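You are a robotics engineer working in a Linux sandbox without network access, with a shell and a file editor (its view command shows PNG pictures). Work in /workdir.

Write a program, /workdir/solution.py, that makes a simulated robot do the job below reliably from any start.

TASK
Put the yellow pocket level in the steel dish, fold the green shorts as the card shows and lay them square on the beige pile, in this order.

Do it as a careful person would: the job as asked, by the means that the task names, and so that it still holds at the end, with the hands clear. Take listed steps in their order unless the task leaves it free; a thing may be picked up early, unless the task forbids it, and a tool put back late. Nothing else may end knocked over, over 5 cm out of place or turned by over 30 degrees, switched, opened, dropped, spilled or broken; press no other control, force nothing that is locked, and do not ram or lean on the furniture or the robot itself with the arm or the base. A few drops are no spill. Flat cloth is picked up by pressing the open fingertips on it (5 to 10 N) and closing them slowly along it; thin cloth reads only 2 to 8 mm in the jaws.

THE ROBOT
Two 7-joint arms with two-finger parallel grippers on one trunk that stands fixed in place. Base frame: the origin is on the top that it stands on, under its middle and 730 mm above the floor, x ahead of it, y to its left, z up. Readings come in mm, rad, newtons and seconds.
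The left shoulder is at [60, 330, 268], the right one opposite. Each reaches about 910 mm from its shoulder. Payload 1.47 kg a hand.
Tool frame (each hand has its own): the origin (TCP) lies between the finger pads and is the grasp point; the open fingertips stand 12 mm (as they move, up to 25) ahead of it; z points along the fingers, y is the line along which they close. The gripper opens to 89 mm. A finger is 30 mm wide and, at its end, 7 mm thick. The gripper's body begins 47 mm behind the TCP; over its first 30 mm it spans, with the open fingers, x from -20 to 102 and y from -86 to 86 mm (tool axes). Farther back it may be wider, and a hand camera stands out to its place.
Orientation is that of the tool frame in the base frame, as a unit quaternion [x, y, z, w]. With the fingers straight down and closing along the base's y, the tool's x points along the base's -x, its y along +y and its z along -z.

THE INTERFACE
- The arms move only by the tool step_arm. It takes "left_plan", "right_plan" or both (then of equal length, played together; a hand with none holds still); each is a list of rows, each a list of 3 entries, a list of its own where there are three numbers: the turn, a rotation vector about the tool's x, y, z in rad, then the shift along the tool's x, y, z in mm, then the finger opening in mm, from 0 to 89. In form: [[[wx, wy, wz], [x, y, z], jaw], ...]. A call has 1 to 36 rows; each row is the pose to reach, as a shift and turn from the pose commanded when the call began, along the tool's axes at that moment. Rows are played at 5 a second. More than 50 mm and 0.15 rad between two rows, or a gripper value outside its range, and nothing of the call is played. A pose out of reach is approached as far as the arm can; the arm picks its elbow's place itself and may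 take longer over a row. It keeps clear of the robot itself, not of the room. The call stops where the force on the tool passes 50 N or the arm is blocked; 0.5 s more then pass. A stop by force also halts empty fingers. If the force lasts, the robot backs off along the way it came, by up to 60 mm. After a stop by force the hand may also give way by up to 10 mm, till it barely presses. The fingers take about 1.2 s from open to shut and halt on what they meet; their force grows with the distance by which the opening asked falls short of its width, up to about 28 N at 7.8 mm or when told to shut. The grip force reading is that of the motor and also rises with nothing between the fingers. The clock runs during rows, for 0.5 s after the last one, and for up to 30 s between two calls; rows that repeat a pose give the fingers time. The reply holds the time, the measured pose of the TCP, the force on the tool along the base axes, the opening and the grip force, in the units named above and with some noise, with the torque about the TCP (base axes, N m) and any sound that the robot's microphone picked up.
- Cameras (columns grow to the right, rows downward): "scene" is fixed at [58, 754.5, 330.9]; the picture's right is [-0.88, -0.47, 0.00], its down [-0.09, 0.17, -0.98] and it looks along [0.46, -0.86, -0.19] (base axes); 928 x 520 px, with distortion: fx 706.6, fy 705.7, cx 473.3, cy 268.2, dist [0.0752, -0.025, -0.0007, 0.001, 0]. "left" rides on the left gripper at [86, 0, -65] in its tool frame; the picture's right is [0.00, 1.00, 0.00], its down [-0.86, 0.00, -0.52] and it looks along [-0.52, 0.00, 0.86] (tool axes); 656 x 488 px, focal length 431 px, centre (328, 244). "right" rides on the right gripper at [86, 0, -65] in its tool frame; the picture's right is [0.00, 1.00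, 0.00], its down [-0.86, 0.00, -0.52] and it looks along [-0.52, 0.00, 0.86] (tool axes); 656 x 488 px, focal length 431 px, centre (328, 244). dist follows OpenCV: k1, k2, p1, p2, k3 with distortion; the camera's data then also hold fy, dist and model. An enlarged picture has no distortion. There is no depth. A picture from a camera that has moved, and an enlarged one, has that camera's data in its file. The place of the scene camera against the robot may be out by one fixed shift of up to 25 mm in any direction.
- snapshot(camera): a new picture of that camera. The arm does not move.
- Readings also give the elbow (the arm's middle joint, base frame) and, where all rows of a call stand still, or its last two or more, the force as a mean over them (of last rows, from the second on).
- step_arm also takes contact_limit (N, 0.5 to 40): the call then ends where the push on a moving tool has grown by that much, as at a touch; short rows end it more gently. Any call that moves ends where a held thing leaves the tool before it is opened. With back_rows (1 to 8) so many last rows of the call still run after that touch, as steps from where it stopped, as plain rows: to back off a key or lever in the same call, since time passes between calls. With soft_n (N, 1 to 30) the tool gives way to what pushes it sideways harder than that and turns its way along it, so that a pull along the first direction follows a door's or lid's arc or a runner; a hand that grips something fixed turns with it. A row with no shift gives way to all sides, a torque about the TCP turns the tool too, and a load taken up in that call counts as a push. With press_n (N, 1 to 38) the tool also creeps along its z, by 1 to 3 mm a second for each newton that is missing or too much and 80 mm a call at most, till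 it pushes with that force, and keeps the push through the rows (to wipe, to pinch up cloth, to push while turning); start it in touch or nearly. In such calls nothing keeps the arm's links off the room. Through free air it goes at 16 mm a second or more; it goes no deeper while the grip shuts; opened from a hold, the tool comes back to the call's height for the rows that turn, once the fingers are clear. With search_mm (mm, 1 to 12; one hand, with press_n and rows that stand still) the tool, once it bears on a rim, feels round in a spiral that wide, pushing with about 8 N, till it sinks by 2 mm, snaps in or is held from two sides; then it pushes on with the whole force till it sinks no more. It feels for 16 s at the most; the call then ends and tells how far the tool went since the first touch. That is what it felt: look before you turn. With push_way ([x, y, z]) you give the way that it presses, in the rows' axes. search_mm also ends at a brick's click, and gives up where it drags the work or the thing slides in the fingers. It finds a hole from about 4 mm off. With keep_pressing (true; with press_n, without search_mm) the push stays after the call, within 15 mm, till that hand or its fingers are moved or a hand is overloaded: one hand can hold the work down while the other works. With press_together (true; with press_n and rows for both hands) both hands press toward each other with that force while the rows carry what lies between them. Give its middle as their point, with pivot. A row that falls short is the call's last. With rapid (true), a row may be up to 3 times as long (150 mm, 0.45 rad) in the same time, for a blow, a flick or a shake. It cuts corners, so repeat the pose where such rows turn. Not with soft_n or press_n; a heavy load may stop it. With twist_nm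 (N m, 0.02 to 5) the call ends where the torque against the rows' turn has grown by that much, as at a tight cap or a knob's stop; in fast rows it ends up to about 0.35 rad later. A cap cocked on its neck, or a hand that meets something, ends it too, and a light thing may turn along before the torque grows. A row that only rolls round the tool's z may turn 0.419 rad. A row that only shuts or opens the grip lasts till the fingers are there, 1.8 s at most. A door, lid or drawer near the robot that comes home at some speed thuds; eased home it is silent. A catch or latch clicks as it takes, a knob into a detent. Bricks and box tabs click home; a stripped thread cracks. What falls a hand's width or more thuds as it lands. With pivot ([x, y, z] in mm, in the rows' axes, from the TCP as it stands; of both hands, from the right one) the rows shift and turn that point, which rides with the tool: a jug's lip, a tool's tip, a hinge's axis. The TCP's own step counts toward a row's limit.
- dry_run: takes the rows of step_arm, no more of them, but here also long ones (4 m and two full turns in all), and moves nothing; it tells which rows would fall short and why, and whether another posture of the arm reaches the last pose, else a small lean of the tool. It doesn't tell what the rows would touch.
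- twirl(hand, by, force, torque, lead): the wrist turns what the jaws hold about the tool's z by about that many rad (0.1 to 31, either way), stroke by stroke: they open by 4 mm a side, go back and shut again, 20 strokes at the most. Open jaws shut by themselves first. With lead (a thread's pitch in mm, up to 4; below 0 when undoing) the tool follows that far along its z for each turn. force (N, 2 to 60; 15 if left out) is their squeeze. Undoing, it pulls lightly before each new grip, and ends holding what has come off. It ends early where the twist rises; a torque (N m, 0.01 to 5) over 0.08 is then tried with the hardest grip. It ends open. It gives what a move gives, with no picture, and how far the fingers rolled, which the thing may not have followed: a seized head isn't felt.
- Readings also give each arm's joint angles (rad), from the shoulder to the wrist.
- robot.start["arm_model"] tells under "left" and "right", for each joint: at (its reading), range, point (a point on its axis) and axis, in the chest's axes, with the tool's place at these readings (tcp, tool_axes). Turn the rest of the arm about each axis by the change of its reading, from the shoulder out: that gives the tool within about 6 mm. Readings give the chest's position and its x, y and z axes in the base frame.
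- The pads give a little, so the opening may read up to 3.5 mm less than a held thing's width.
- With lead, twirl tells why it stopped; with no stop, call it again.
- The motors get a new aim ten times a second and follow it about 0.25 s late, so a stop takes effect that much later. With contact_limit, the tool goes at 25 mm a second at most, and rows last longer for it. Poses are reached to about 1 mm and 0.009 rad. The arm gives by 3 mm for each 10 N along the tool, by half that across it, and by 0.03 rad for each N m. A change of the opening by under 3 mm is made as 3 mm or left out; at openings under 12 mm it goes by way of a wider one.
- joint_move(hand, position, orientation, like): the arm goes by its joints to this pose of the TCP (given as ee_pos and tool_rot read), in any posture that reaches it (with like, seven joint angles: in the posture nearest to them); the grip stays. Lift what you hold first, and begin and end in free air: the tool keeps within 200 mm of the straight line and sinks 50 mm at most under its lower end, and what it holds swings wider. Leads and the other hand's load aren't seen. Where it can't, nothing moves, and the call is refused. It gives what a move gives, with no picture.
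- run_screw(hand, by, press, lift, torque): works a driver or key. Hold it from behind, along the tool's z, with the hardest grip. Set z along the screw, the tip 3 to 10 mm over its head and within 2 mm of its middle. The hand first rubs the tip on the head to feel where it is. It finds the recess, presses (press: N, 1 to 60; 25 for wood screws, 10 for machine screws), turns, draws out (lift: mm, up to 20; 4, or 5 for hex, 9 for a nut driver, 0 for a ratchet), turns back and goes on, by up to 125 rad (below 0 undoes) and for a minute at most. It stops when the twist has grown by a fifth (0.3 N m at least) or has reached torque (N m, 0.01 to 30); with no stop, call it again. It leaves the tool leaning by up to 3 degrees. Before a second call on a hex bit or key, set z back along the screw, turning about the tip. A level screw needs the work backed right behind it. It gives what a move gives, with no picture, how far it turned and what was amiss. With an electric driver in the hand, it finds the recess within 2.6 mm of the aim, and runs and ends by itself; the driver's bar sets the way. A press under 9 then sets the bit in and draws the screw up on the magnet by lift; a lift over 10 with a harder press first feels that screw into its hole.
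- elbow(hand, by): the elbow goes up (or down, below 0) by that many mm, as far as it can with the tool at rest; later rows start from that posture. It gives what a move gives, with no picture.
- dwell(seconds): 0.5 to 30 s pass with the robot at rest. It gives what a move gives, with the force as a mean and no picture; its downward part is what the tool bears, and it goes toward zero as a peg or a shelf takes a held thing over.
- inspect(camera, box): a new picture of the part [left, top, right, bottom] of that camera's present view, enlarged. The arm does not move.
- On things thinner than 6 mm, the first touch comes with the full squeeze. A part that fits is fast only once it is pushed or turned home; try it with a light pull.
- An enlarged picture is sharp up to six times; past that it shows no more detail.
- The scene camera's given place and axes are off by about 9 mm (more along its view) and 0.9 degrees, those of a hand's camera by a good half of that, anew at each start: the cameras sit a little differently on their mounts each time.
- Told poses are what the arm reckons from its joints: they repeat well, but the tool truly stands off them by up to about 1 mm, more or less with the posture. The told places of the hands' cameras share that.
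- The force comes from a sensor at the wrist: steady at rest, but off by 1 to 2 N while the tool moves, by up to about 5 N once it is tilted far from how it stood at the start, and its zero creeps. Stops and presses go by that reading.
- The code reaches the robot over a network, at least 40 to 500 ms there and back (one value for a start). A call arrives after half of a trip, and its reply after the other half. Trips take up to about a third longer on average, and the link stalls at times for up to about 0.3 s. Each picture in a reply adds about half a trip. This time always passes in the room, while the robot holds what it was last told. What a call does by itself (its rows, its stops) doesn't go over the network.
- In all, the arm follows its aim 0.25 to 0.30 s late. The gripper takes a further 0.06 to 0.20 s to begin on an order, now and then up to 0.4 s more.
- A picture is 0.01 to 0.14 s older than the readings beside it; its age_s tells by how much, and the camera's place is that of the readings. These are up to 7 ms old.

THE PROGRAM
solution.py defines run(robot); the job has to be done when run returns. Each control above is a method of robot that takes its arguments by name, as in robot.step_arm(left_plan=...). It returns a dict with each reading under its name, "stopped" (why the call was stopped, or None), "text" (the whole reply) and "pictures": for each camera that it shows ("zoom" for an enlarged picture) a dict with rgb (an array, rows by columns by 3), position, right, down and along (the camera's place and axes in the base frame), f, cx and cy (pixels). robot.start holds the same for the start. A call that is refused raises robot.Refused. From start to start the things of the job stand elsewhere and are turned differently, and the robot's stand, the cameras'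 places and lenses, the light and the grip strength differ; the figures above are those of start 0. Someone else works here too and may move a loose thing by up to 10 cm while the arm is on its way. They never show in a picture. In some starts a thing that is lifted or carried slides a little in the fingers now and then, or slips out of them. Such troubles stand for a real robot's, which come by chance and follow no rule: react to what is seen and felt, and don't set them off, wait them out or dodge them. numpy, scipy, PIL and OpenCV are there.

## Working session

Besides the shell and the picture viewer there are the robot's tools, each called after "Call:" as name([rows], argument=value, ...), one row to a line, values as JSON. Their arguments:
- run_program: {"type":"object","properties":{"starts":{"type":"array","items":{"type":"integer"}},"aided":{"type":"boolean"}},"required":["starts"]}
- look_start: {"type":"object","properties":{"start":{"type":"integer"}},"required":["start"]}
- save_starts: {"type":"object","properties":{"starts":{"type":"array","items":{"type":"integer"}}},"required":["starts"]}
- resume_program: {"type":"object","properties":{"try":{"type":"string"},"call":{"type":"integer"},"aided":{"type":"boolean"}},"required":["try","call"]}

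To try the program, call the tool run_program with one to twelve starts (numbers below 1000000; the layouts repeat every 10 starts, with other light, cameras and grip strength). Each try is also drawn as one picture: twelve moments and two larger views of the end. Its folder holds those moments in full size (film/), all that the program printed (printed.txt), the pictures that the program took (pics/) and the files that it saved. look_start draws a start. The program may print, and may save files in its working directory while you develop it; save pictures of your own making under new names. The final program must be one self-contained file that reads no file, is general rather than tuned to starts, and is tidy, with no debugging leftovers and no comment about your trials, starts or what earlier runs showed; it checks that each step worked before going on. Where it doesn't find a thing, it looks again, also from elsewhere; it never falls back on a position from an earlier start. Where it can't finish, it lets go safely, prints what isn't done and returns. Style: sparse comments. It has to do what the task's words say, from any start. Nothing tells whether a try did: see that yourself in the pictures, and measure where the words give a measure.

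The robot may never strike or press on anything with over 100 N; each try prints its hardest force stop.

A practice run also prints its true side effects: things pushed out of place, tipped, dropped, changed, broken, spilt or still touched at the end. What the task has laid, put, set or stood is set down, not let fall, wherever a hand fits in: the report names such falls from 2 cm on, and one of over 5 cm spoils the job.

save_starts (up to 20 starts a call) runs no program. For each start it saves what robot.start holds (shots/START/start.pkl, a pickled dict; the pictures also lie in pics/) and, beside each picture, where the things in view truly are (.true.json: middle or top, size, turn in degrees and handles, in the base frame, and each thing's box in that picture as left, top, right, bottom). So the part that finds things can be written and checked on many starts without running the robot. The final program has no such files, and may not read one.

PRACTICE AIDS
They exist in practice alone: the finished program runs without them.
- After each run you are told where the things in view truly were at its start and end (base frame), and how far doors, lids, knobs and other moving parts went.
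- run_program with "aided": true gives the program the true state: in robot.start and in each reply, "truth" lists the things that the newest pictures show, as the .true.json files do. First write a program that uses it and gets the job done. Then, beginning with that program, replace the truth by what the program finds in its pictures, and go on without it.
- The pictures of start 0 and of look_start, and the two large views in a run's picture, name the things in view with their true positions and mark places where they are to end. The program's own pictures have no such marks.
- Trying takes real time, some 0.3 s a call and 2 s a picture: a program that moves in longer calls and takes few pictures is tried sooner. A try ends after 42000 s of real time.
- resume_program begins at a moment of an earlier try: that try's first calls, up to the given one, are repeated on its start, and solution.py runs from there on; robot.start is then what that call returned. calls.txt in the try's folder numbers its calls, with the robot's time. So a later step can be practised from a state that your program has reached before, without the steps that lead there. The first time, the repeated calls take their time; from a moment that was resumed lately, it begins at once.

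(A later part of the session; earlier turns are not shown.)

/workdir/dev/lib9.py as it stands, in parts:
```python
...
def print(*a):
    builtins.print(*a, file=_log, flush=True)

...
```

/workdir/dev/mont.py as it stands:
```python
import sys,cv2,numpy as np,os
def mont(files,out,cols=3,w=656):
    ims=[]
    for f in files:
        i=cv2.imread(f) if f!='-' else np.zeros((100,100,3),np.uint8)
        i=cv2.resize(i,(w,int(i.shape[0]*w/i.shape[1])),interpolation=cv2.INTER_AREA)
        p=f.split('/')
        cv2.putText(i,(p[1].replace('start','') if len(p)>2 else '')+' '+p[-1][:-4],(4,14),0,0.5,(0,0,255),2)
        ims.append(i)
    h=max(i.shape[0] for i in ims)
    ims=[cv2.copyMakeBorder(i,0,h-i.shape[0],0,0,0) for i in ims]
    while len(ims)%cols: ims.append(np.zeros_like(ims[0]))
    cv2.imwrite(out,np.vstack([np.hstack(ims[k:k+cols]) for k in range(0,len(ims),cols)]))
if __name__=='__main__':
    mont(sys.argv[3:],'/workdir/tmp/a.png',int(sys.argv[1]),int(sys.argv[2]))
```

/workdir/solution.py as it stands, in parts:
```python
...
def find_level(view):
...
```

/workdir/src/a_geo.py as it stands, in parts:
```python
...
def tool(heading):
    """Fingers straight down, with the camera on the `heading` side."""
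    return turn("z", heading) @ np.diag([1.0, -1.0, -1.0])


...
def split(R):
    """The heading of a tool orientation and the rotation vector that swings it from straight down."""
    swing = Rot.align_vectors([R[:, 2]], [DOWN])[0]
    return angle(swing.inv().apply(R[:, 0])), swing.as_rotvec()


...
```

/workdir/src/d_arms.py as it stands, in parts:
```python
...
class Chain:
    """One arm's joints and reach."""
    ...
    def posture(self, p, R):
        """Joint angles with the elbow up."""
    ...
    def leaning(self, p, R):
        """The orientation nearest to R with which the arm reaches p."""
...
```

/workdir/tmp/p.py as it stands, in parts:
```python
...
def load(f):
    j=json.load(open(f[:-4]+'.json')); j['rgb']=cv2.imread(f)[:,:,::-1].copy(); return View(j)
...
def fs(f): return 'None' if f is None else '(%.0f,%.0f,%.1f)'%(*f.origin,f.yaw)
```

```bash
cd /workdir; sed -n '/k05C/,/robot.s body/p' runs/026_start125/log.txt | cut -c1-220; echo; sed -n '/k12C/,$p' runs/026_start120/log.txt | cut -c1-220; for s in 120 121 122 123 124 125 126 127 128 129 131 132; do grep -h "^survey" runs/026_start$s/log.txt; done; ls runs/026_start129/pics | head -20
```

```text
== k05C t=216.4 real=3954 area 208697
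      T green work s centre=[346,0,9] own_corners=[[115,-212,6],[134,239,10],[565,156,11],[560,-158,1]] top_z=58 lies_open=0.85
spread (578,-6,-1.1) area 208697 widths [245.2 248.3 261.5 270. ] hems [-454.   18. -456.  -30.]
   q ('l', [-29, 87, 111, 153, -70, 97, 125])
   touch t=225.0 real=4009 | l [157, 52, 30] g20.0 F[-0.3, -0.1, 0.1]
   touch t=226.4 real=4039 | l [157, 52, 28] g20.0 F[-0.5, 0.5, 5.3]
   stroked t=228.0 real=4076 | l [155, 21, 28] g20.0 F[-0.2, 1.8, 5.5]
   q ('l', [-14, 71, 117, 133, -58, 95, 124])
   hems [-454.  -16. -456.  -34.]
   q ('l', [-16, 74, 105, 142, -70, 87, 126]) ('r', [31, 29, 3, 96, -2, 55, -144])
   touch t=241.8 real=4175 | l [149, -24, 25] g65.9 F[-0.4, 0.9, 1.1] | r [553, -6, 27] g48.3 F[-1.8, -1.3, 6.8]
   touch t=243.2 real=4222 | l [149, -24, 22] g66.4 F[-0.3, 1.3, 7.2] | r [554, -6, 27] g48.8 F[-2.1, -1.6, 8.3]
   pinched t=247.9 real=4387 | l [149, -24, 27] g3.5 F[0.4, 2.1, 7.7] | r [554, -5, 29] g7.2 F[-1.3, -0.1, 7.8]
   place [380. 195.] -8 cost 23.2
   carried t=251.3 real=4487 | l [152, 76, 376] g3.5 F[0.9, -0.7, -1.9] | r [562, 17, 314] g6.4 F[-1.1, 0.1, -0.9]
      T green work s centre=[334,47,211] own_corners=[[97,73,128],[100,94,120],[543,31,125],[546,-9,142]] top_z=365 lies_open=0.15
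   carried t=254.0 real=4551 | l [125, -123, 341] g3.5 F[1.1, -0.5, -1.6] | r [535, -181, 260] g6.4 F[-1.5, 0.0, -0.5]
   !! None left hand out of reach, approached as far as the arm can: row 12 (row 12: the arm would meet the robot's body; short by 26.0 mm and 0.07 rad)

== k12C t=455.6 real=9394 area 190823
      T green work s centre=[348,-219,8] own_corners=[[320,91,13],[111,-224,2],[403,-496,22],[620,-238,9]] top_z=48 lies_open=0.77
spread (517,-367,-38.5) area 190823 widths [212.1 259.6 210.8 281. ] hems [-454.   42. -458.  -40.]
   q ('l', [88, -1, -22, 138, -1, 43, 27])
   touch t=465.5 real=9579 | l [232, -47, 29] g20.4 F[-0.2, 0.0, 0.2]
   touch t=466.9 real=9607 | l [232, -48, 28] g20.4 F[-0.9, 1.5, 5.8]
   stroked t=469.0 real=9653 | l [188, -97, 28] g20.4 F[1.1, 1.3, 3.7]
   !! None left hand out of reach, approached as far as the arm can: row 1 (row 1: the arm would meet the other arm; short by 49.0 mm and 0.0 rad)
TROUBLE a hand can't get to its place
   q ('r', [41, -40, 1, 101, -20, 95, 36])
== k13A t=480.1 real=9855 area 190959
      T green work s centre=[335,-225,8] own_corners=[[277,82,11],[111,-224,2],[403,-496,22],[611,-227,10]] top_z=48 lies_open=0.77
TROUBLE time limit
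END the shorts are not folded neatly on the pile
survey (594,121,-4.5) (416,-602,155.0) (215,402,-4.0) (283,-400,145.4) [ 338.  -126.3]
survey (528,523,5.5) (142,-178,10.0) (107,761,-4.5) (374,-77,138.6) [307.7 203.6]
survey (623,397,-3.5) (276,-318,25.0) (238,673,-14.0) (343,-125,86.8) [340.7  60.8]
survey (615,466,3.0) (324,-252,90.0) (243,671,-7.5) (231,-92,153.8) [304.9  61.7]
survey (555,518,3.0) (384,-210,165.0) (24,688,23.3) (243,-117,55.0) [302.3 207.3]
survey (636,449,-1.0) (194,-112,25.0) (182,657,17.2) (418,-164,71.7) [340.5  59.6]
survey (566,531,-2.0) (322,-276,160.0) (78,766,-7.8) (280,-72,36.5) [310.4  66.8]
survey (620,506,-4.0) (346,-240,115.0) (191,681,-4.0) (206,-185,12.6) [370.9 175.9]
survey (605,196,0.0) (398,-318,0.0) (229,463,0.9) (144,-176,45.3) [341.2 -32.3]
survey (654,-403,3.0) (316,-278,10.0) (157,653,9.2) (55,-173,144.0) [326.4  54.1]
survey (533,526,5.5) (156,-178,10.0) (108,768,-4.4) (376,-82,138.3) [311.7 210.6]
survey (610,404,-4.5) (276,-324,25.0) (235,678,-15.1) (345,-126,86.4) [344.   57.2]
000_left.json
000_left.png
000_right.json
000_right.png
000_scene.json
000_scene.png
006_right.json
006_right.png
010_left.json
010_left.png
012_left.json
012_left.png
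016_right.json
016_right.png
020_left.json
020_left.png
023_left.json
023_left.png
027_right.json
027_right.png
```

```bash
cd /workdir; head -12 runs/026_start129/log.txt | cut -c1-200; python3 dev/mont.py 3 656 runs/026_start129/pics/0{06,10,12,16,20,23}_*.png; cat > tmp/t1.py <<'EOF'
exec(open('/workdir/tmp/p.py').read()); exec(open('/workdir/src/d_arms.py').read())
import pickle
st=pickle.load(open('/workdir/shots/125/start.pkl','rb')); c=Chain(st,'left')
print(np.degrees(c.range).round().tolist())
for p in ([157,52,300],[157,52,120],[149,-24,300],[149,-24,120],[149,-24,28]):
    p=np.array(p,float); R=c.leaning(p,tool(-1)); print(p,np.degrees(c.posture(p,R)).round(), np.degrees(split(R)[1]))
EOF
python3 tmp/t1.py
```

```text
variant {'quick': 0, 'deep': 38, 'tilt': 40, 'after': 'np', 'ramp': 60, 'npress': 8}
   q ('r', [0, -45, 0, 98, 0, 111, 0])
   dish score 0.155
   q ('l', [64, -28, 3, 96, -27, 98, 59])
   q ('l', [-69, -33, -3, 99, 29, 102, -62])
   pile miss 1.9
   q ('r', [110, -46, 1, 101, -38, 130, 87])
survey (654,-403,3.0) (316,-278,10.0) (157,653,9.2) (55,-173,144.0) [326.4  54.1]
   q ('l', [23, -32, 0, 113, 28, 87, -66])
   q ('l', [66, -31, 2, 112, -27, 87, 67])
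calibrate left [9.6 4. ] [array([341.5, 107.4]), array([335.9, 121. ])] [array([327. ,  53. , 579.9]), array([327.6,  52.8, 579.9])]
   q ('r', [-3, -41, -1, 116, 31, 105, -85])
[[-175.0, 175.0], [-116.0, 118.0], [-175.0, 175.0], [-3.0, 181.0], [-175.0, 175.0], [-95.0, 178.0], [-175.0, 175.0]]
[157.  52. 300.] [-17.  79. 136. 131. -48. 114. 127.] [0. 0. 0.]
[157.  52. 120.] [-29.  89. 111. 153. -71.  98. 125.] [0. 0. 0.]
[149. -24. 300.] [-12.  65. 126. 122. -49. 103. 122.] [0. 0. 0.]
[149. -24. 120.] [-21.  57. 103. 142. -59.  71. 119.] [0. 0. 0.]
[149. -24.  28.] [-20. -35. 101. 146.  58.  42.  34.] [0. 0. 0.]
```

View /workdir/tmp/a.png

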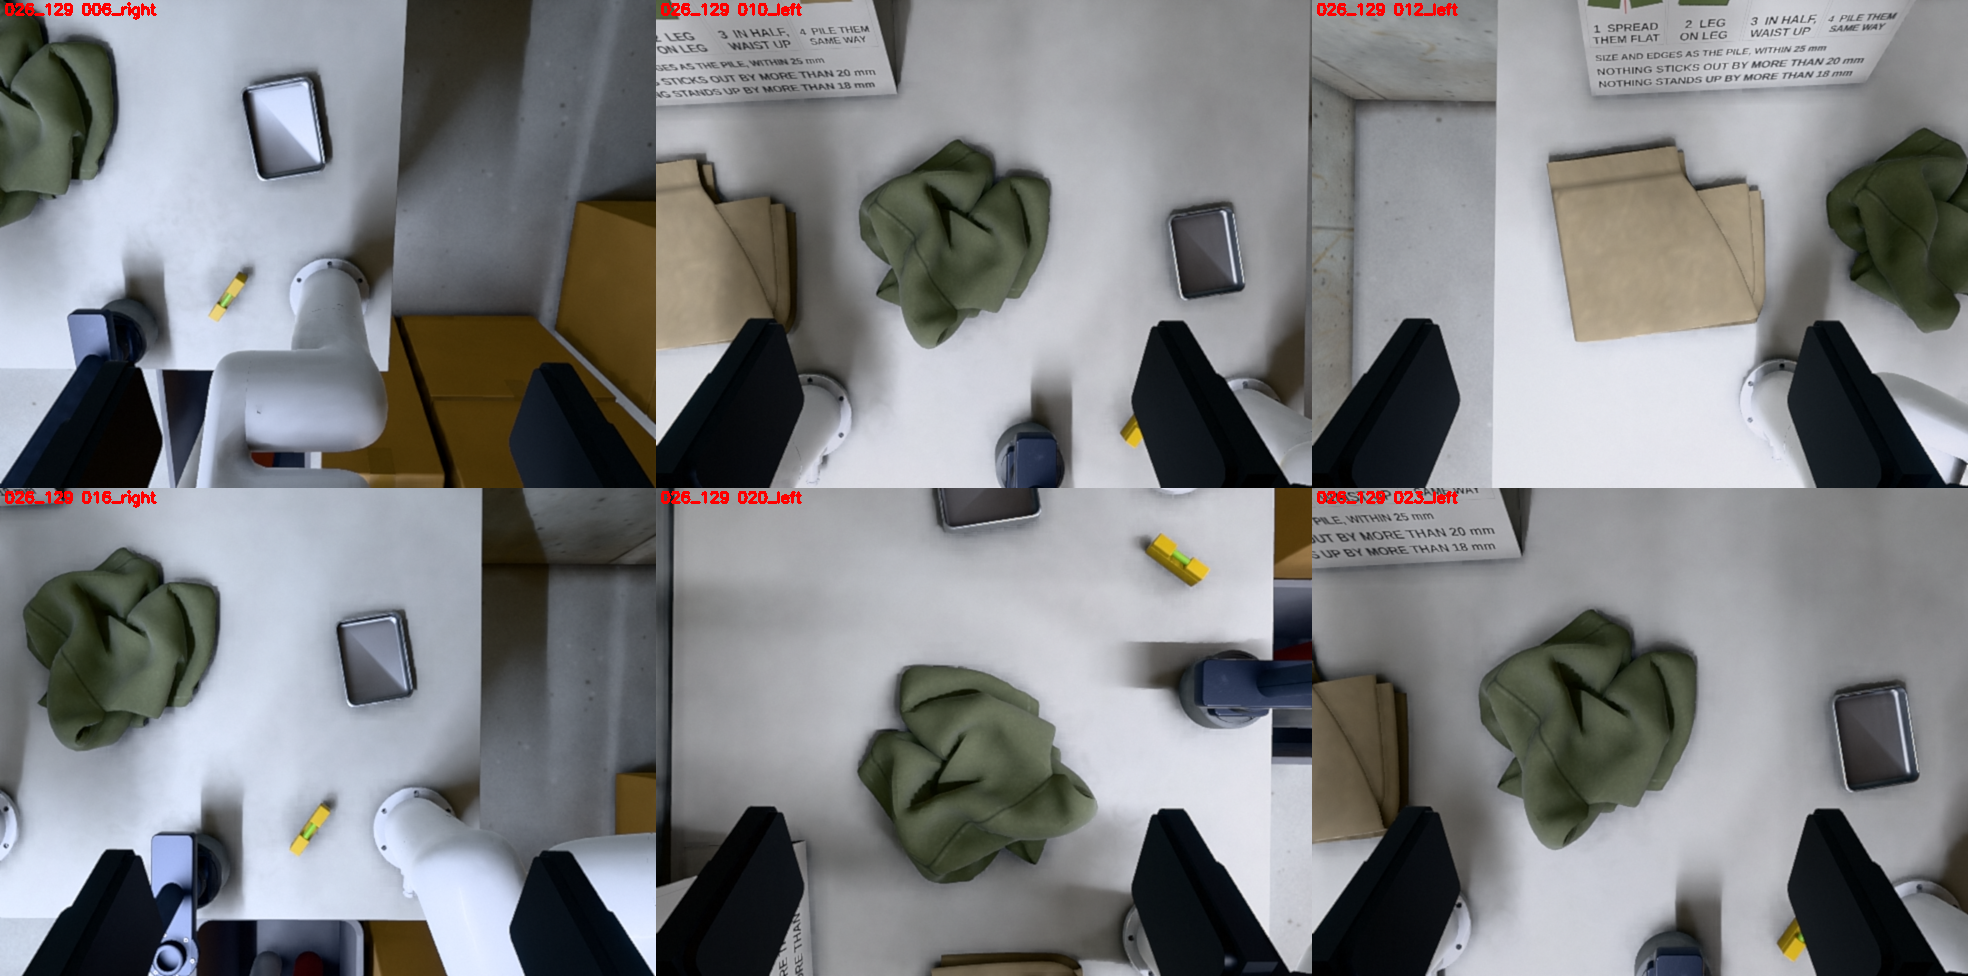

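```bash
cd /workdir; sed -n '560,620p' runs/019_start16/solution.py; tail -n 22 runs/019_start16/log.txt | cut -c1-230; for s in 122 123 126 128 129 131; do sed -n '/leg on leg/,/dragged/p' runs/026_start$s/log.txt | grep -E "touch|pinched|drag" | cut -c1-150; echo; done; python3 dev/mont.py 4 490 $(ls runs/019_start*/[FG].png)
```

```text
        u, w = P @ a, P @ b
        m = (u > u.max() - 250) & (u < u.max() - 40) & (w > w.max() - 60)
        if m.sum() > 20: theta += np.degrees(np.arctan(np.polyfit(u[m], w[m], 1)[0]))
    a, b = way(theta), way(theta + 90)
    u, w = P @ a, P @ b
    line = np.percentile(u, 94) - 268
    band = w[np.abs(u - line) < 12]
    pl, pr = line * a + (band.max() - 26) * b, line * a + (band.min() + 30) * b
    print("D grips", pl, pr, "theta", theta, "length", np.ptp(u), "width", np.ptp(w), np.ptp(band))
    if np.ptp(band) < 215 or np.ptp(band) > 330 or abs(theta + 20) > 25: return
    grips = {"left": (pl, tool(theta + 90), djaw), "right": (pr, tool(theta + 90), djaw)}
    for h in ("left", "right"): A.jump(h, at(grips[h][0], 170), grips[h][1])
    pinch(A, grips, press=9, rows=6)
    D = Pair(A, {"right": 0, "left": 0})
    A.go({h: (A.pos(h) + [0, 0, 60],) for h in HANDS}, D.pose([350, 100], 310, 80), D.pose([440, 250], 310, 92), hold=1); A.show("hung half")
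    D.tauten([440, 250], 310, 92, D.span + 20)
    A.look("scene"); A.look("right"); tr(A)
    end = np.array([212, 235 + D.span / 2])
    A.go(D.pose(end + [250, -20], 310, 92), D.pose(end + [240, -20], 270, 92), D.pose(end + [25, 0], 75, 92), D.pose(end, 55, 92), step=40); A.show("laid half")
    A.to("right", at(A.pos("right"), low(42)))
    release(A, ["right"], back=(40, -40))
    overview(A, [330, 270], "F", 560, "right", True)
    park(A, "right")
    psi = -8
    goal = np.array([78, 756]) + 12 * way(psi) - 26 * way(psi + 90)
    A.go({"left": (at(A.pos("left") + [-5, 30, 0], low(80)),)}, {"left": ([175, 620, low(85)], tool(psi + 90))}, {"left": (at(goal, low(85)),)}, {"left": (at(goal, low(70)),)}, step=30); A.show("on pile")
    release(A, ["left"])
    overview(A, [200, 590], "G", 520, "left", True)
hung centre t=190.5 real=4885 | l [158, 35, 348] gap 2.4 F [0.5, -0.1, -0.9] | r [542, -33, 344] gap 8.9 F [-0.5, 0.3, -1.3]
span 410 t=191.4 real=4907 | l [149, 37, 346] gap 2.4 F [1.0, -0.2, -0.7] | r [551, -35, 343] gap 8.9 F [-1.1, 0.5, -1.4]
span 418 t=192.5 real=4929 | l [144, 37, 347] gap 2.4 F [1.2, -0.4, -0.9] | r [556, -36, 343] gap 8.9 F [-1.0, 0.4, -1.5]
span 426 t=193.5 real=4951 | l [141, 38, 347] gap 2.4 F [1.4, -0.1, -1.0] | r [559, -36, 343] gap 8.9 F [-1.5, 0.5, -1.2]
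span 434 t=194.5 real=4974 | l [136, 39, 347] gap 2.4 F [1.9, -0.4, -1.0] | r [563, -37, 344] gap 8.9 F [-2.0, 0.3, -1.4]
span 440 t=195.5 real=4998 | l [134, 39, 348] gap 2.4 F [2.4, -0.4, -1.1] | r [566, -37, 344] gap 8.9 F [-2.2, 0.6, -1.3]
   T  c [368.0, 7.0, 178.0] own [[297.0, 140.0, 1.0], [117.0, 30.0, 70.0], [555.0, -70.0, 156.0], [587.0, -18.0, 151.0]] neck [590.0, -38.0, 318.0] top 332.0 open 0.2
laid centre t=202.7 real=5286 | l [157, 208, 32] gap 2.4 F [1.9, -1.2, 0.7] | r [581, 94, 29] gap 8.9 F [-2.8, -0.2, 2.8]
free t=206.5 real=5487 | l [157, 209, 151] gap 88.8 F [0.2, -0.1, -0.3] | r [581, 93, 146] gap 87.6 F [-0.6, 0.2, -0.3]
   T D c [350.0, 29.0, 10.0] own [[267.0, 47.0, 1.0], [76.0, -16.0, 2.0], [524.0, -61.0, 27.0], [560.0, -64.0, 1.0]] neck [603.0, 89.0, 4.0] top 39.0 open 0.48
D grips [335.3 126.7] [299.5 -48.9] theta -11.537838420988576 length 528.7394884583592 width 298.52972844349165 235.2250334117529
low t=218.4 real=5561 | l [335, 126, 28] gap 76.1 F [-0.5, -0.2, 0.4] | r [300, -48, 30] gap 76.1 F [0.5, 0.5, 3.2]
pinched t=224.2 real=5925 | l [337, 124, 31] gap 13.9 F [-1.2, -0.1, 9.8] | r [301, -47, 33] gap 11.5 F [-1.0, 0.6, 8.7]
hung half t=227.5 real=6080 | l [435, 338, 306] gap 12.5 F [-0.2, -0.3, -0.9] | r [443, 162, 302] gap 10.8 F [-0.3, 0.5, -1.6]
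span 194 t=228.4 real=6121 | l [435, 342, 307] gap 12.5 F [0.2, -12.0, -0.8] | r [440, 158, 304] gap 10.8 F [-0.4, 12.3, -1.9]
   T  c [436.0, 247.0, 194.0] own [[442.0, 258.0, 162.0], [378.0, 144.0, 93.0], [479.0, 190.0, 90.0], [442.0, 193.0, 40.0]] neck [454.0, 354.0, 43.0] top 310.0 open 0.1
laid half t=233.6 real=6354 | l [207, 428, 52] gap 10.1 F [3.2, -14.0, 4.8] | r [214, 240, 55] gap 10.8 F [0.0, 11.7, 0.4]
free t=238.6 real=6515 | l [207, 431, 53] gap 10.1 F [0.9, -3.9, 2.8] | r [255, 194, 156] gap 88.8 F [-0.2, 0.3, 0.0]
   T F c [282.0, 331.0, 17.0] own [[309.0, 351.0, 8.0], [330.0, 210.0, 11.0], [400.0, 275.0, 27.0], [441.0, 268.0, 3.0]] neck [443.0, 437.0, 6.0] top 60.0 open 0.27
on pile t=248.5 real=6769 | l [85, 731, 70] gap 10.1 F [0.9, -1.3, 4.4] | r [280, -380, 400] gap 88.8 F [0.0, 0.3, -0.1]
free t=251.5 real=6831 | l [85, 729, 189] gap 88.8 F [-0.2, 0.1, 0.1] | r [280, -380, 400] gap 88.8 F [0.1, 0.3, -0.2]
   T G c [150.0, 621.0, 47.0] own [[191.0, 635.0, 42.0], [190.0, 473.0, 44.0], [259.0, 556.0, 59.0], [299.0, 535.0, 40.0]] neck [323.0, 708.0, 36.0] top 81.0 open 0.28
   touch t=437.7 real=8580 | l [439, -21, 22] g76.0 F[-0.5, 0.4, 2.3] | r [278, -140, 24] g76.0 F[0.6, -0.4, 1.9]
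   touch t=439.1 real=8614 | l [440, -22, 21] g77.2 F[-1.3, 0.6, 6.8] | r [278, -139, 22] g76.8 F[-1.4, -1.3, 7.8]
   pinched t=444.2 real=8827 | l [442, -23, 29] g10.4 F[-0.5, -0.7, 9.1] | r [280, -139, 30] g12.0 F[1.2, -0.5, 8.9]
   drag [217.4 243.4] -20.1 grip [ 93.8 -22. ] bend -0.03 yaws [-20.1 -18.9 -18.1 -15.7 -14.1] for -13.9
   touch t=473.7 real=9280 | l [299, 196, 32] g57.6 F[-0.1, 0.0, 1.5]
   touch t=475.1 real=9314 | l [300, 196, 29] g58.4 F[-1.2, -0.3, 6.4]
   pinched t=479.5 real=9434 | l [300, 195, 31] g4.4 F[-2.0, -0.3, 8.5]
   dragged t=486.5 real=9641 | l [322, 641, 83] g4.0 F[-0.4, -1.1, -0.3]

   touch t=265.6 real=4548 | l [424, 177, 22] g76.0 F[-0.7, 0.1, 1.7] | r [258, 54, 22] g76.0 F[-0.3, -0.7, 2.3]
   touch t=266.9 real=4594 | l [425, 177, 20] g77.1 F[-0.9, -0.2, 8.1] | r [258, 55, 21] g77.1 F[-1.8, -2.4, 8.6]
   pinched t=271.8 real=4828 | l [426, 176, 29] g10.4 F[-0.2, -1.7, 9.4] | r [259, 56, 30] g10.7 F[0.0, 0.1, 9.6]
   drag [201.6 231.4] -6.7 grip [107.2 -22. ] bend 0.00 yaws [-6.7 -7.1 -7.5 -7.7 -7.8] for -7.6
   touch t=300.2 real=5283 | l [306, 209, 33] g49.6 F[-0.4, -0.5, 0.9]
   touch t=301.5 real=5330 | l [307, 208, 30] g49.9 F[-2.0, -0.5, 7.0]
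   pinched t=310.6 real=5766 | l [309, 207, 31] g6.4 F[-0.4, -1.8, 9.4]
   dragged t=317.5 real=6042 | l [347, 655, 81] g2.9 F[-0.6, -1.5, -0.3]

   touch t=290.1 real=5053 | l [429, 180, 24] g75.6 F[-0.9, -0.6, 1.1] | r [248, 54, 22] g75.9 F[0.3, 0.3, 1.7]
   touch t=291.4 real=5086 | l [430, 178, 20] g76.7 F[-1.8, -1.0, 5.9] | r [248, 55, 20] g77.3 F[-0.9, -0.8, 8.8]
   pinched t=296.1 real=5259 | l [431, 180, 29] g10.1 F[-0.4, 0.6, 9.5] | r [250, 57, 29] g10.1 F[1.0, 0.5, 9.0]
   drag [230.9 313.2] -18.1 grip [ 57.9 -22. ] bend -0.10 yaws [-18.1 -19.1 -19.8 -12.5  -7.6] for -8.0
   touch t=325.3 real=5701 | l [279, 276, 30] g72.0 F[-0.8, -0.6, 0.8]
   touch t=326.6 real=5737 | l [279, 275, 26] g72.8 F[-2.3, -1.3, 6.6]
   pinched t=330.8 real=5909 | l [281, 275, 32] g7.6 F[-1.3, -1.6, 8.6]
   dragged t=337.0 real=6143 | l [125, 712, 84] g3.9 F[0.1, -1.9, -0.1]

   touch t=334.4 real=6231 | l [437, -11, 22] g76.5 F[-0.7, -0.2, 2.8] | r [285, -122, 27] g76.2 F[0.2, -0.7, 4.4]
   touch t=336.2 real=6300 | l [438, -12, 22] g75.5 F[-1.3, 0.6, 9.4] | r [286, -122, 25] g76.8 F[-0.3, -1.0, 7.1]
   pinched t=341.7 real=6522 | l [440, -12, 31] g10.9 F[0.8, 0.0, 10.3] | r [287, -121, 32] g8.8 F[1.4, 0.1, 7.8]
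   drag [132.9 137.1] -7.2 grip [152.1 -22. ] bend 0.00 yaws [-7.2 -4.1 -1.8 -0.1  1.1] for 1.2
   touch t=371.1 real=7097 | l [280, 97, 31] g57.5 F[-0.1, -0.2, 2.0]
   touch t=372.4 real=7124 | l [281, 96, 29] g58.5 F[-1.8, -1.0, 7.3]
   pinched t=376.8 real=7258 | l [282, 96, 33] g6.8 F[-0.2, 0.2, 9.0]
   dragged t=381.7 real=7423 | l [387, 438, 66] g5.4 F[-0.7, -1.4, 0.9]

   touch t=305.9 real=5292 | l [445, 185, 22] g76.0 F[0.2, 0.0, 1.2] | r [257, 68, 23] g76.0 F[0.1, 0.4, 2.1]
   touch t=307.4 real=5337 | l [446, 184, 20] g77.2 F[-0.8, 0.3, 6.9] | r [257, 68, 21] g77.6 F[-1.3, -1.1, 8.6]
   pinched t=311.9 real=5520 | l [449, 182, 29] g7.2 F[0.9, -1.8, 9.7] | r [258, 69, 32] g10.1 F[1.1, -0.7, 8.9]
   drag [201.  227.7] 10.5 grip [116.2 -22. ] bend 0.00 yaws [10.5 10.   9.7  9.5  9.3] for 9.2
   touch t=343.0 real=6077 | l [317, 242, 33] g49.7 F[-0.1, -0.4, 0.6]
   touch t=344.5 real=6127 | l [318, 241, 28] g50.4 F[-0.6, -1.3, 6.8]
   pinched t=348.0 real=6245 | l [320, 240, 29] g9.2 F[0.2, -3.3, 8.8]
   dragged t=353.9 real=6414 | l [267, 655, 81] g9.2 F[1.3, -1.8, -0.4]

   touch t=255.7 real=4918 | l [344, 243, 23] g76.0 F[0.4, 0.2, 1.5] | r [318, 29, 23] g76.0 F[0.0, 0.0, 2.2]
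   touch t=257.9 real=5002 | l [345, 244, 20] g76.8 F[0.3, 0.1, 7.5] | r [319, 31, 22] g74.0 F[0.2, 0.0, 7.7]
   pinched t=263.9 real=5247 | l [347, 243, 30] g10.0 F[2.1, -0.3, 9.0] | r [318, 32, 30] g10.4 F[0.1, -0.1, 9.8]
   drag [223.2 209.8] -2.6 grip [ 80.3 -22. ] bend 0.00 yaws [-2.6 -3.7 -4.4 -4.8 -5. ] for -4.6
   touch t=291.0 real=5701 | l [302, 182, 29] g72.0 F[0.6, 0.1, 2.2]
   touch t=292.2 real=5740 | l [302, 182, 26] g72.8 F[-0.2, -0.7, 5.0]
   touch t=293.4 real=5775 | l [302, 181, 25] g73.2 F[-1.0, -1.9, 7.4]
   pinched t=297.8 real=5978 | l [304, 180, 34] g8.4 F[-0.7, -2.3, 10.9]
   dragged t=304.6 real=6256 | l [185, 730, 84] g7.2 F[0.4, -1.4, -0.9]
```

View /workdir/tmp/a.png

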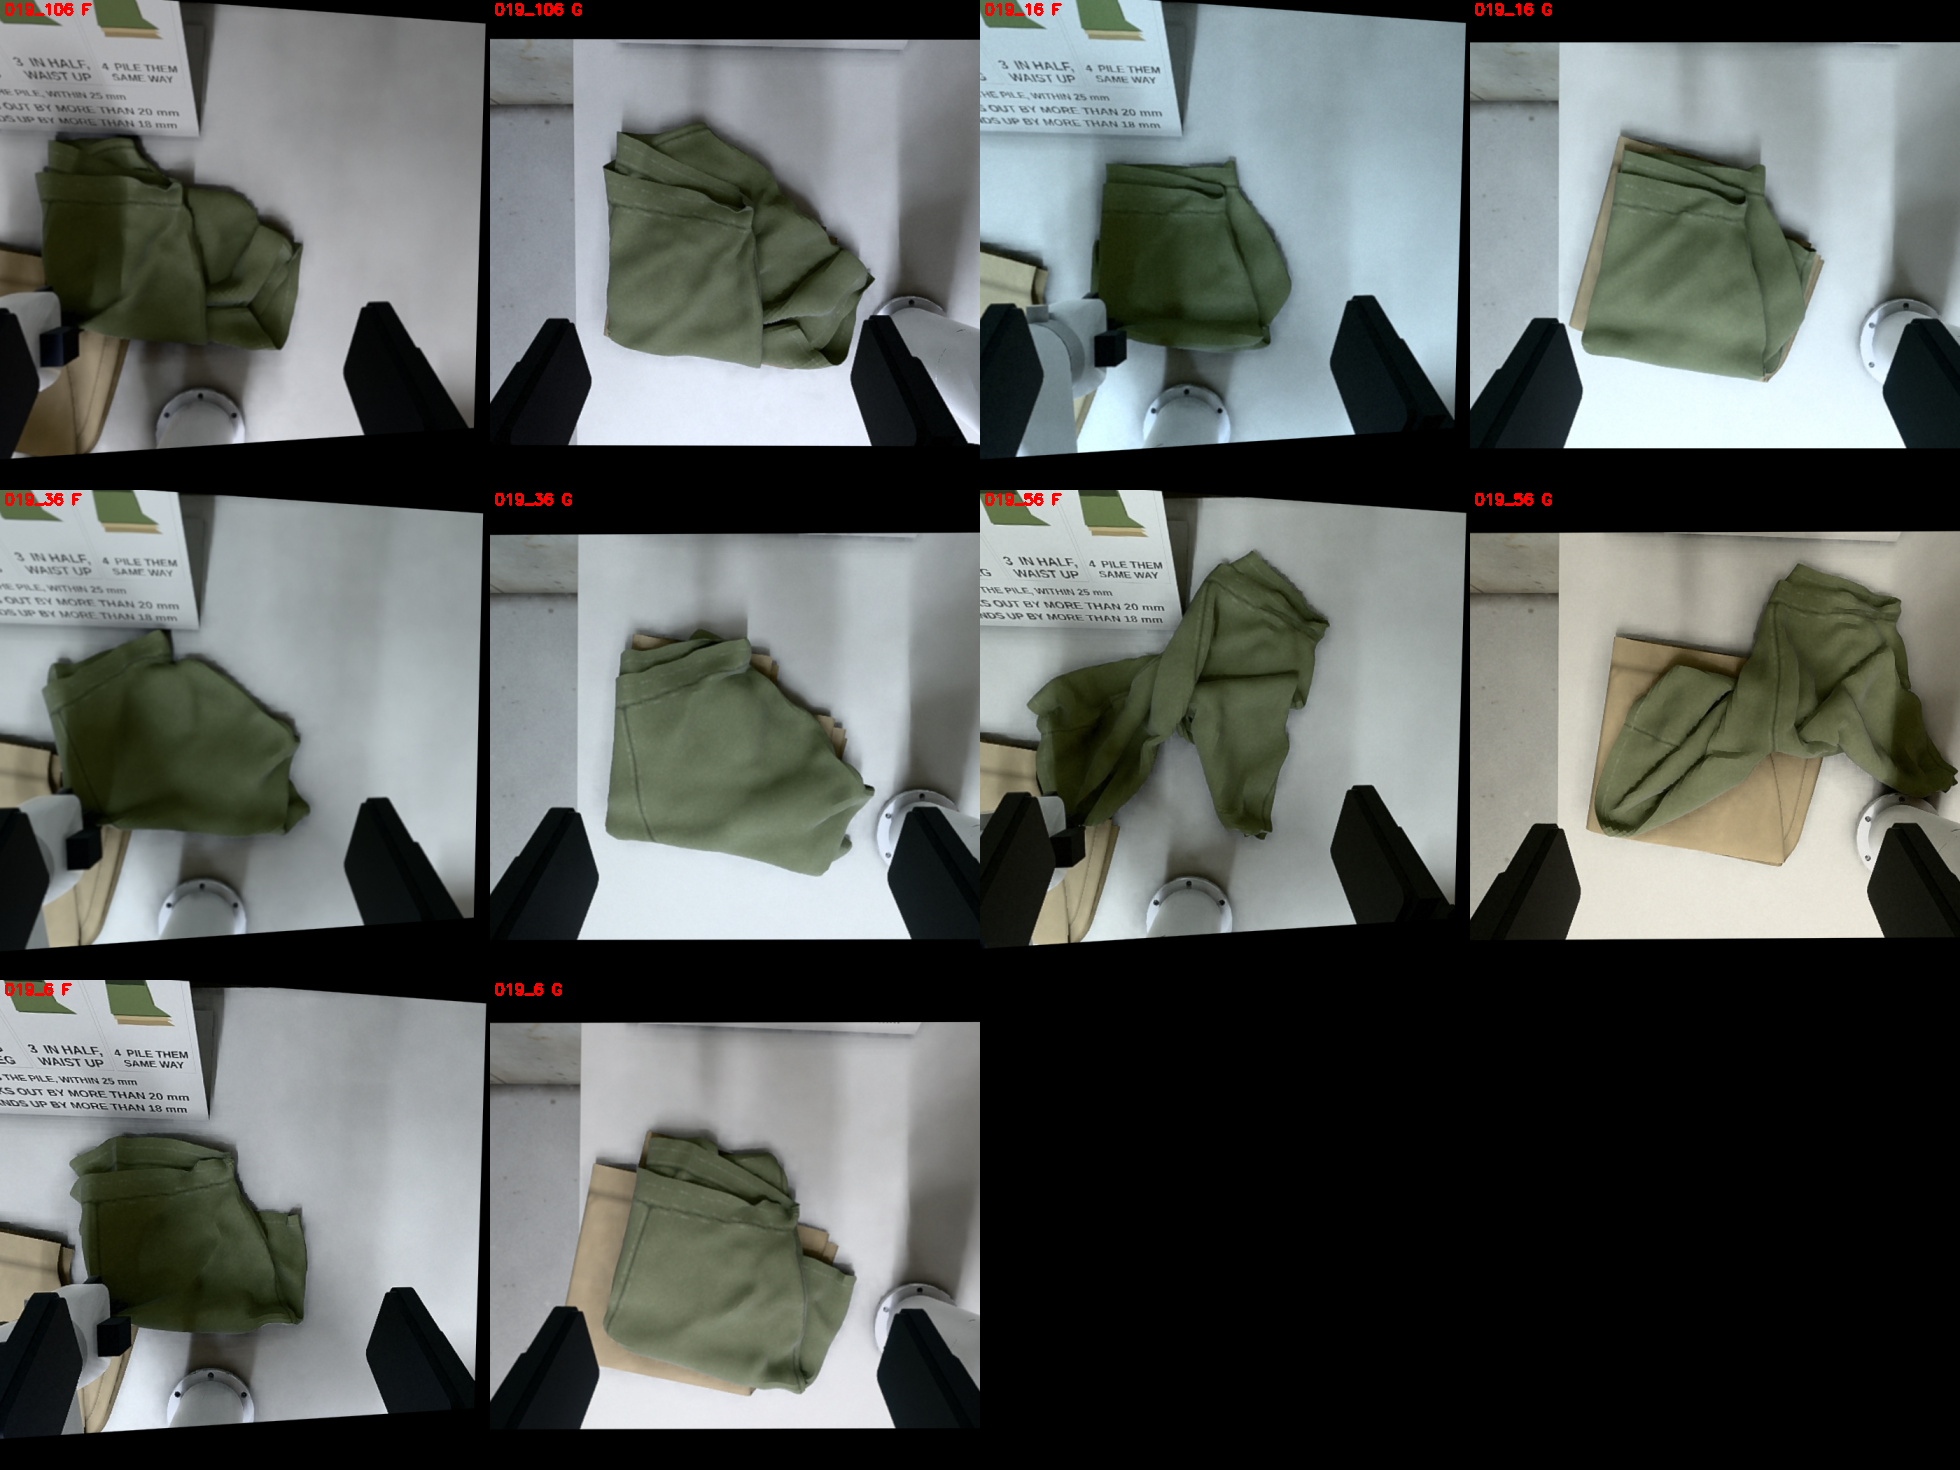

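```bash
cd /workdir; cat > tmp/t2.py <<'EOF'
exec(open('/workdir/tmp/p.py').read())
log=lambda *a:0
calls={int(l.split()[0]):l.split()[1] for l in open('runs/026_start120/calls.txt') if l[0].isdigit()}
for f in sorted(glob.glob('runs/026_start120/pics/*t.png')):
    v=load(f); l=find_level(v)
    if l: print(f[-13:],calls.get(int(f.split('/')[-1][:3])),fs(l))
EOF
python3 tmp/t2.py; grep -E "place|==|carried" runs/026_start120/log.txt | sed -n '1,60p' | cut -c1-130; grep -n "def take_tip" -A26 runs/019_start16/solution.py
```

```text
006_right.png 10.1 (283,-400,145.4)
021_right.png 35.1 (277,-399,146.2)
024_right.png 39.3 (282,-400,146.1)
028_right.png 41.2 (281,-400,145.7)
034_right.png 52.2 (275,-397,145.5)
046_right.png 64.0 (417,-613,156.6)
052_right.png 75.4 (412,-612,156.9)
064_right.png 94.5 (420,-680,155.6)
/102_left.png 171.1 (395,-693,133.3)
124_right.png 209.4 (424,-691,152.0)
164_right.png 288.3 (423,-689,154.8)
183_right.png 325.9 (423,-691,153.0)
188_right.png 342.7 (416,-697,144.5)
/239_left.png 438.3 (403,-705,151.7)
259_right.png 474.7 (423,-690,152.0)
   level carried t=52.2 real=152 | r [406, -610, 64] g18.0 F[0.1, -0.2, -0.5]
   level carried t=70.5 real=210 | r [412, -678, 51] g18.0 F[-0.3, 0.1, 0.6]
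== k01A t=79.4 real=242 area 57949
   place [260. -60.] 0 cost 1.1
   carried t=102.5 real=971 | l [258, 269, 298] g3.6 F[0.0, -0.6, -1.6]
== k02T t=105.5 real=1081 area 68459
   place [ 545. -405.] -8 cost 1.4
   carried t=122.0 real=1678 | l [285, -140, 515] g3.6 F[0.0, -1.0, -1.8] | r [224, -590, 520] g5.2 F[0.0, 0.9, -1.3]
   carried t=123.2 real=1716 | l [286, -129, 515] g3.6 F[-0.3, -1.3, -1.6] | r [222, -599, 520] g5.2 F[0.1, 1.5, -1.6]
   carried t=125.1 real=1778 | l [195, -132, 495] g3.6 F[0.2, -0.6, -1.6] | r [135, -573, 501] g5.2 F[0.4, 0.7, -1.5]
   carried t=129.2 real=1908 | l [577, -166, 68] g3.6 F[0.0, -0.6, -0.3] | r [511, -645, 73] g5.2 F[0.1, 0.7, -0.3]
== k03B t=138.1 real=2208 area 86962
   place [ 125. -315.] 0 cost 1.4
   carried t=154.6 real=2688 | l [386, -125, 534] g8.4 F[0.1, -0.8, -1.7] | r [388, -506, 538] g5.2 F[0.3, 0.6, -1.7]
   carried t=155.7 real=2717 | l [387, -105, 534] g8.4 F[0.2, -1.2, -1.7] | r [388, -527, 538] g5.2 F[0.2, 1.1, -1.8]
   carried t=158.4 real=2783 | l [576, -106, 497] g8.4 F[0.0, -1.2, -1.8] | r [578, -527, 502] g5.2 F[-0.4, 0.9, -1.5]
   carried t=162.5 real=2892 | l [202, -138, 85] g8.4 F[0.1, -0.1, -0.4] | r [204, -492, 89] g4.8 F[0.0, -0.1, -0.1]
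== k04H t=170.9 real=2966 area 108378
   place [ 290. -390.] 0 cost 0.0
   place [ 305. -435.] 0 cost 0.0
   place [ 290. -345.] 0 cost 0.0
   place [ 335. -405.] 0 cost 0.0
   place [ 335. -360.] 0 cost 0.0
   place [ 305. -300.] 0 cost 0.0
   carried t=198.8 real=3552 | r [290, -720, 294] g4.8 F[0.1, 0.1, -1.6]
== k05T t=202.1 real=3650 area 61318
   place [ 545. -405.] -8 cost 1.0
   carried t=219.7 real=4147 | l [283, -160, 513] g5.2 F[0.0, -1.2, -1.6] | r [224, -570, 515] g4.8 F[0.4, 0.7, -2.1]
   carried t=220.8 real=4175 | l [286, -140, 514] g5.2 F[0.2, -1.2, -1.7] | r [221, -591, 514] g4.8 F[0.3, 1.2, -2.0]
   carried t=222.6 real=4224 | l [197, -130, 493] g5.2 F[0.0, -1.0, -1.5] | r [132, -576, 495] g4.8 F[0.3, 0.9, -2.0]
   carried t=226.8 real=4347 | l [577, -178, 66] g5.2 F[0.3, -0.4, -0.9] | r [513, -629, 70] g4.8 F[0.0, 0.6, -0.3]
== k06B t=233.3 real=4532 area 129849
   place [ 125. -315.] 0 cost 1.4
   carried t=248.6 real=5027 | l [387, -76, 534] g5.2 F[0.3, -0.6, -1.9] | r [388, -553, 536] g3.2 F[0.2, 0.8, -1.5]
   carried t=251.2 real=5093 | l [577, -77, 498] g5.2 F[0.2, -0.9, -1.8] | r [577, -555, 500] g3.2 F[-0.2, 0.6, -1.2]
   carried t=255.3 real=5204 | l [205, -137, 83] g5.2 F[0.2, -0.4, -0.7] | r [204, -489, 88] g3.2 F[0.0, 0.2, -0.1]
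== k07H t=265.2 real=5279 area 110731
   place [ 500. -345.] -40 cost 38.0
   carried t=292.8 real=5917 | l [392, -88, 552] g4.4 F[0.1, -0.5, -1.6] | r [226, -286, 557] g2.8 F[0.4, 0.5, -1.4]
   carried t=293.9 real=5955 | l [396, -83, 553] g4.4 F[-0.3, -0.6, -1.9] | r [223, -290, 558] g2.8 F[0.4, 0.7, -1.4]
   carried t=295.1 real=5987 | l [400, -79, 553] g4.4 F[-0.4, -1.0, -1.8] | r [218, -295, 557] g2.8 F[0.6, 0.7, -1.4]
   carried t=296.2 real=6014 | l [404, -75, 553] g4.4 F[-0.9, -1.5, -1.7] | r [215, -300, 557] g2.8 F[1.4, 1.3, -1.6]
   carried t=298.8 real=6085 | l [243, 61, 500] g4.4 F[-0.6, -1.0, -1.9] | r [53, -164, 504] g2.8 F[1.1, 1.3, -1.3]
   carried t=303.2 real=6211 | l [595, -230, 31] g4.4 F[-3.3, -0.1, 6.8] | r [405, -457, 31] g2.8 F[0.5, 1.6, 1.6]
== k08C t=314.1 real=6320 area 163532
   place [260. -60.] 0 cost 1.1
   carried t=339.8 real=6754 | l [262, 272, 297] g2.4 F[0.1, -0.5, -1.5]
== k09T t=342.7 real=6840 area 78247
   place [ 545. -405.] -8 cost 1.4
   carried t=362.8 real=7309 | l [290, -126, 516] g2.4 F[0.2, -0.9, -1.8] | r [222, -601, 518] g3.6 F[0.6, 1.0, -1.2]
   carried t=364.5 real=7342 | l [198, -127, 497] g2.4 F[0.4, -0.6, -2.0] | r [135, -574, 499] g3.6 F[0.5, 0.9, -0.9]
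   carried t=368.7 real=7437 | l [577, -166, 67] g2.4 F[0.1, 0.2, -0.2] | r [511, -644, 71] g3.6 F[0.2, 0.4, -0.1]
== k10B t=376.1 real=7590 area 91156
   place [ 125. -315.] 0 cost 1.4
   carried t=398.0 real=8284 | l [388, -96, 533] g4.8 F[0.2, -0.3, -2.0] | r [387, -536, 537] g3.6 F[0.1, 0.6, -1.3]
   carried t=399.1 real=8303 | l [389, -78, 534] g4.8 F[-0.1, -0.6, -1.9] | r [388, -554, 537] g3.6 F[0.0, 1.1, -1.1]
   carried t=401.6 real=8355 | l [578, -77, 496] g4.8 F[0.0, -0.9, -2.3] | r [578, -554, 500] g3.6 F[-0.4, 1.0, -0.7]
   carried t=406.6 real=8464 | l [204, -138, 84] g4.8 F[-0.2, -0.3, -0.1] | r [204, -492, 88] g3.2 F[0.2, 0.3, 0.0]
== k11H t=415.2 real=8522 area 101308
   place [ 500. -345.] -40 cost 38.0
430:def take_tip(A, h, corner, style):
431-    p, hd, jaw = tip_grip(corner, style)
432-    A.jump(h, at(p, 170), tool(near(A, h, p, hd, 360) if abs(wrap(hd - A.chain[h].bearing(p))) < 150 else hd + 180))
433-    v = A.look(h)
434-    if not GHOST:
435-        c2 = corner_by(outline(v, 5), corner[0], 25)
436-        print("   tip", h, corner[0], "->", c2[0], "angle", np.degrees(np.arccos(c2[1] @ c2[2])))
437-        p, hd, jaw = tip_grip(c2, style)
438-    pinch(A, {h: (p, tool(hd if abs(wrap(hd - A.chain[h].bearing(p))) < 150 else hd + 180), jaw)})
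439-
440-def holds(A, h):
441-    return A.jaw[h] == 0 and (GHOST or A.gap(h) > 1.5)
442-
443-def trail(A, h, style, tag):
444-    s, o = SIDE[h], OTHER[h]
445-    A.go({h: (at(A.pos(h), max(A.pos(h)[2], 300)),)}, {h: ([320, -s * 130, 650], tool(-s * 90))}, hold=1); A.show("single"); tr(A)
446-    if not holds(A, h): return
447-    A.go({h: ([330, s * 330, 300], tool(-s * 90))}, step=40); A.show("trailed")
448-    v = overview(A, [330, -s * 60], tag, 480, o, True)
449-    c = extreme(outline(v, 5), -s * 90)
450-    if GHOST: c = np.array([330, -s * 10.]), way(s * 90 - 35), way(s * 90 + 35)
451-    take_tip(A, o, c, style)
452-
453-def edge_grips(A, corners, along, inset, jaw):
454-    (pl, al), (pr, ar) = seam_grips(*corners, along, inset)
455-    return {"left": (pl, tool(al), jaw), "right": (pr, tool(ar + 180), jaw)}
456-
```

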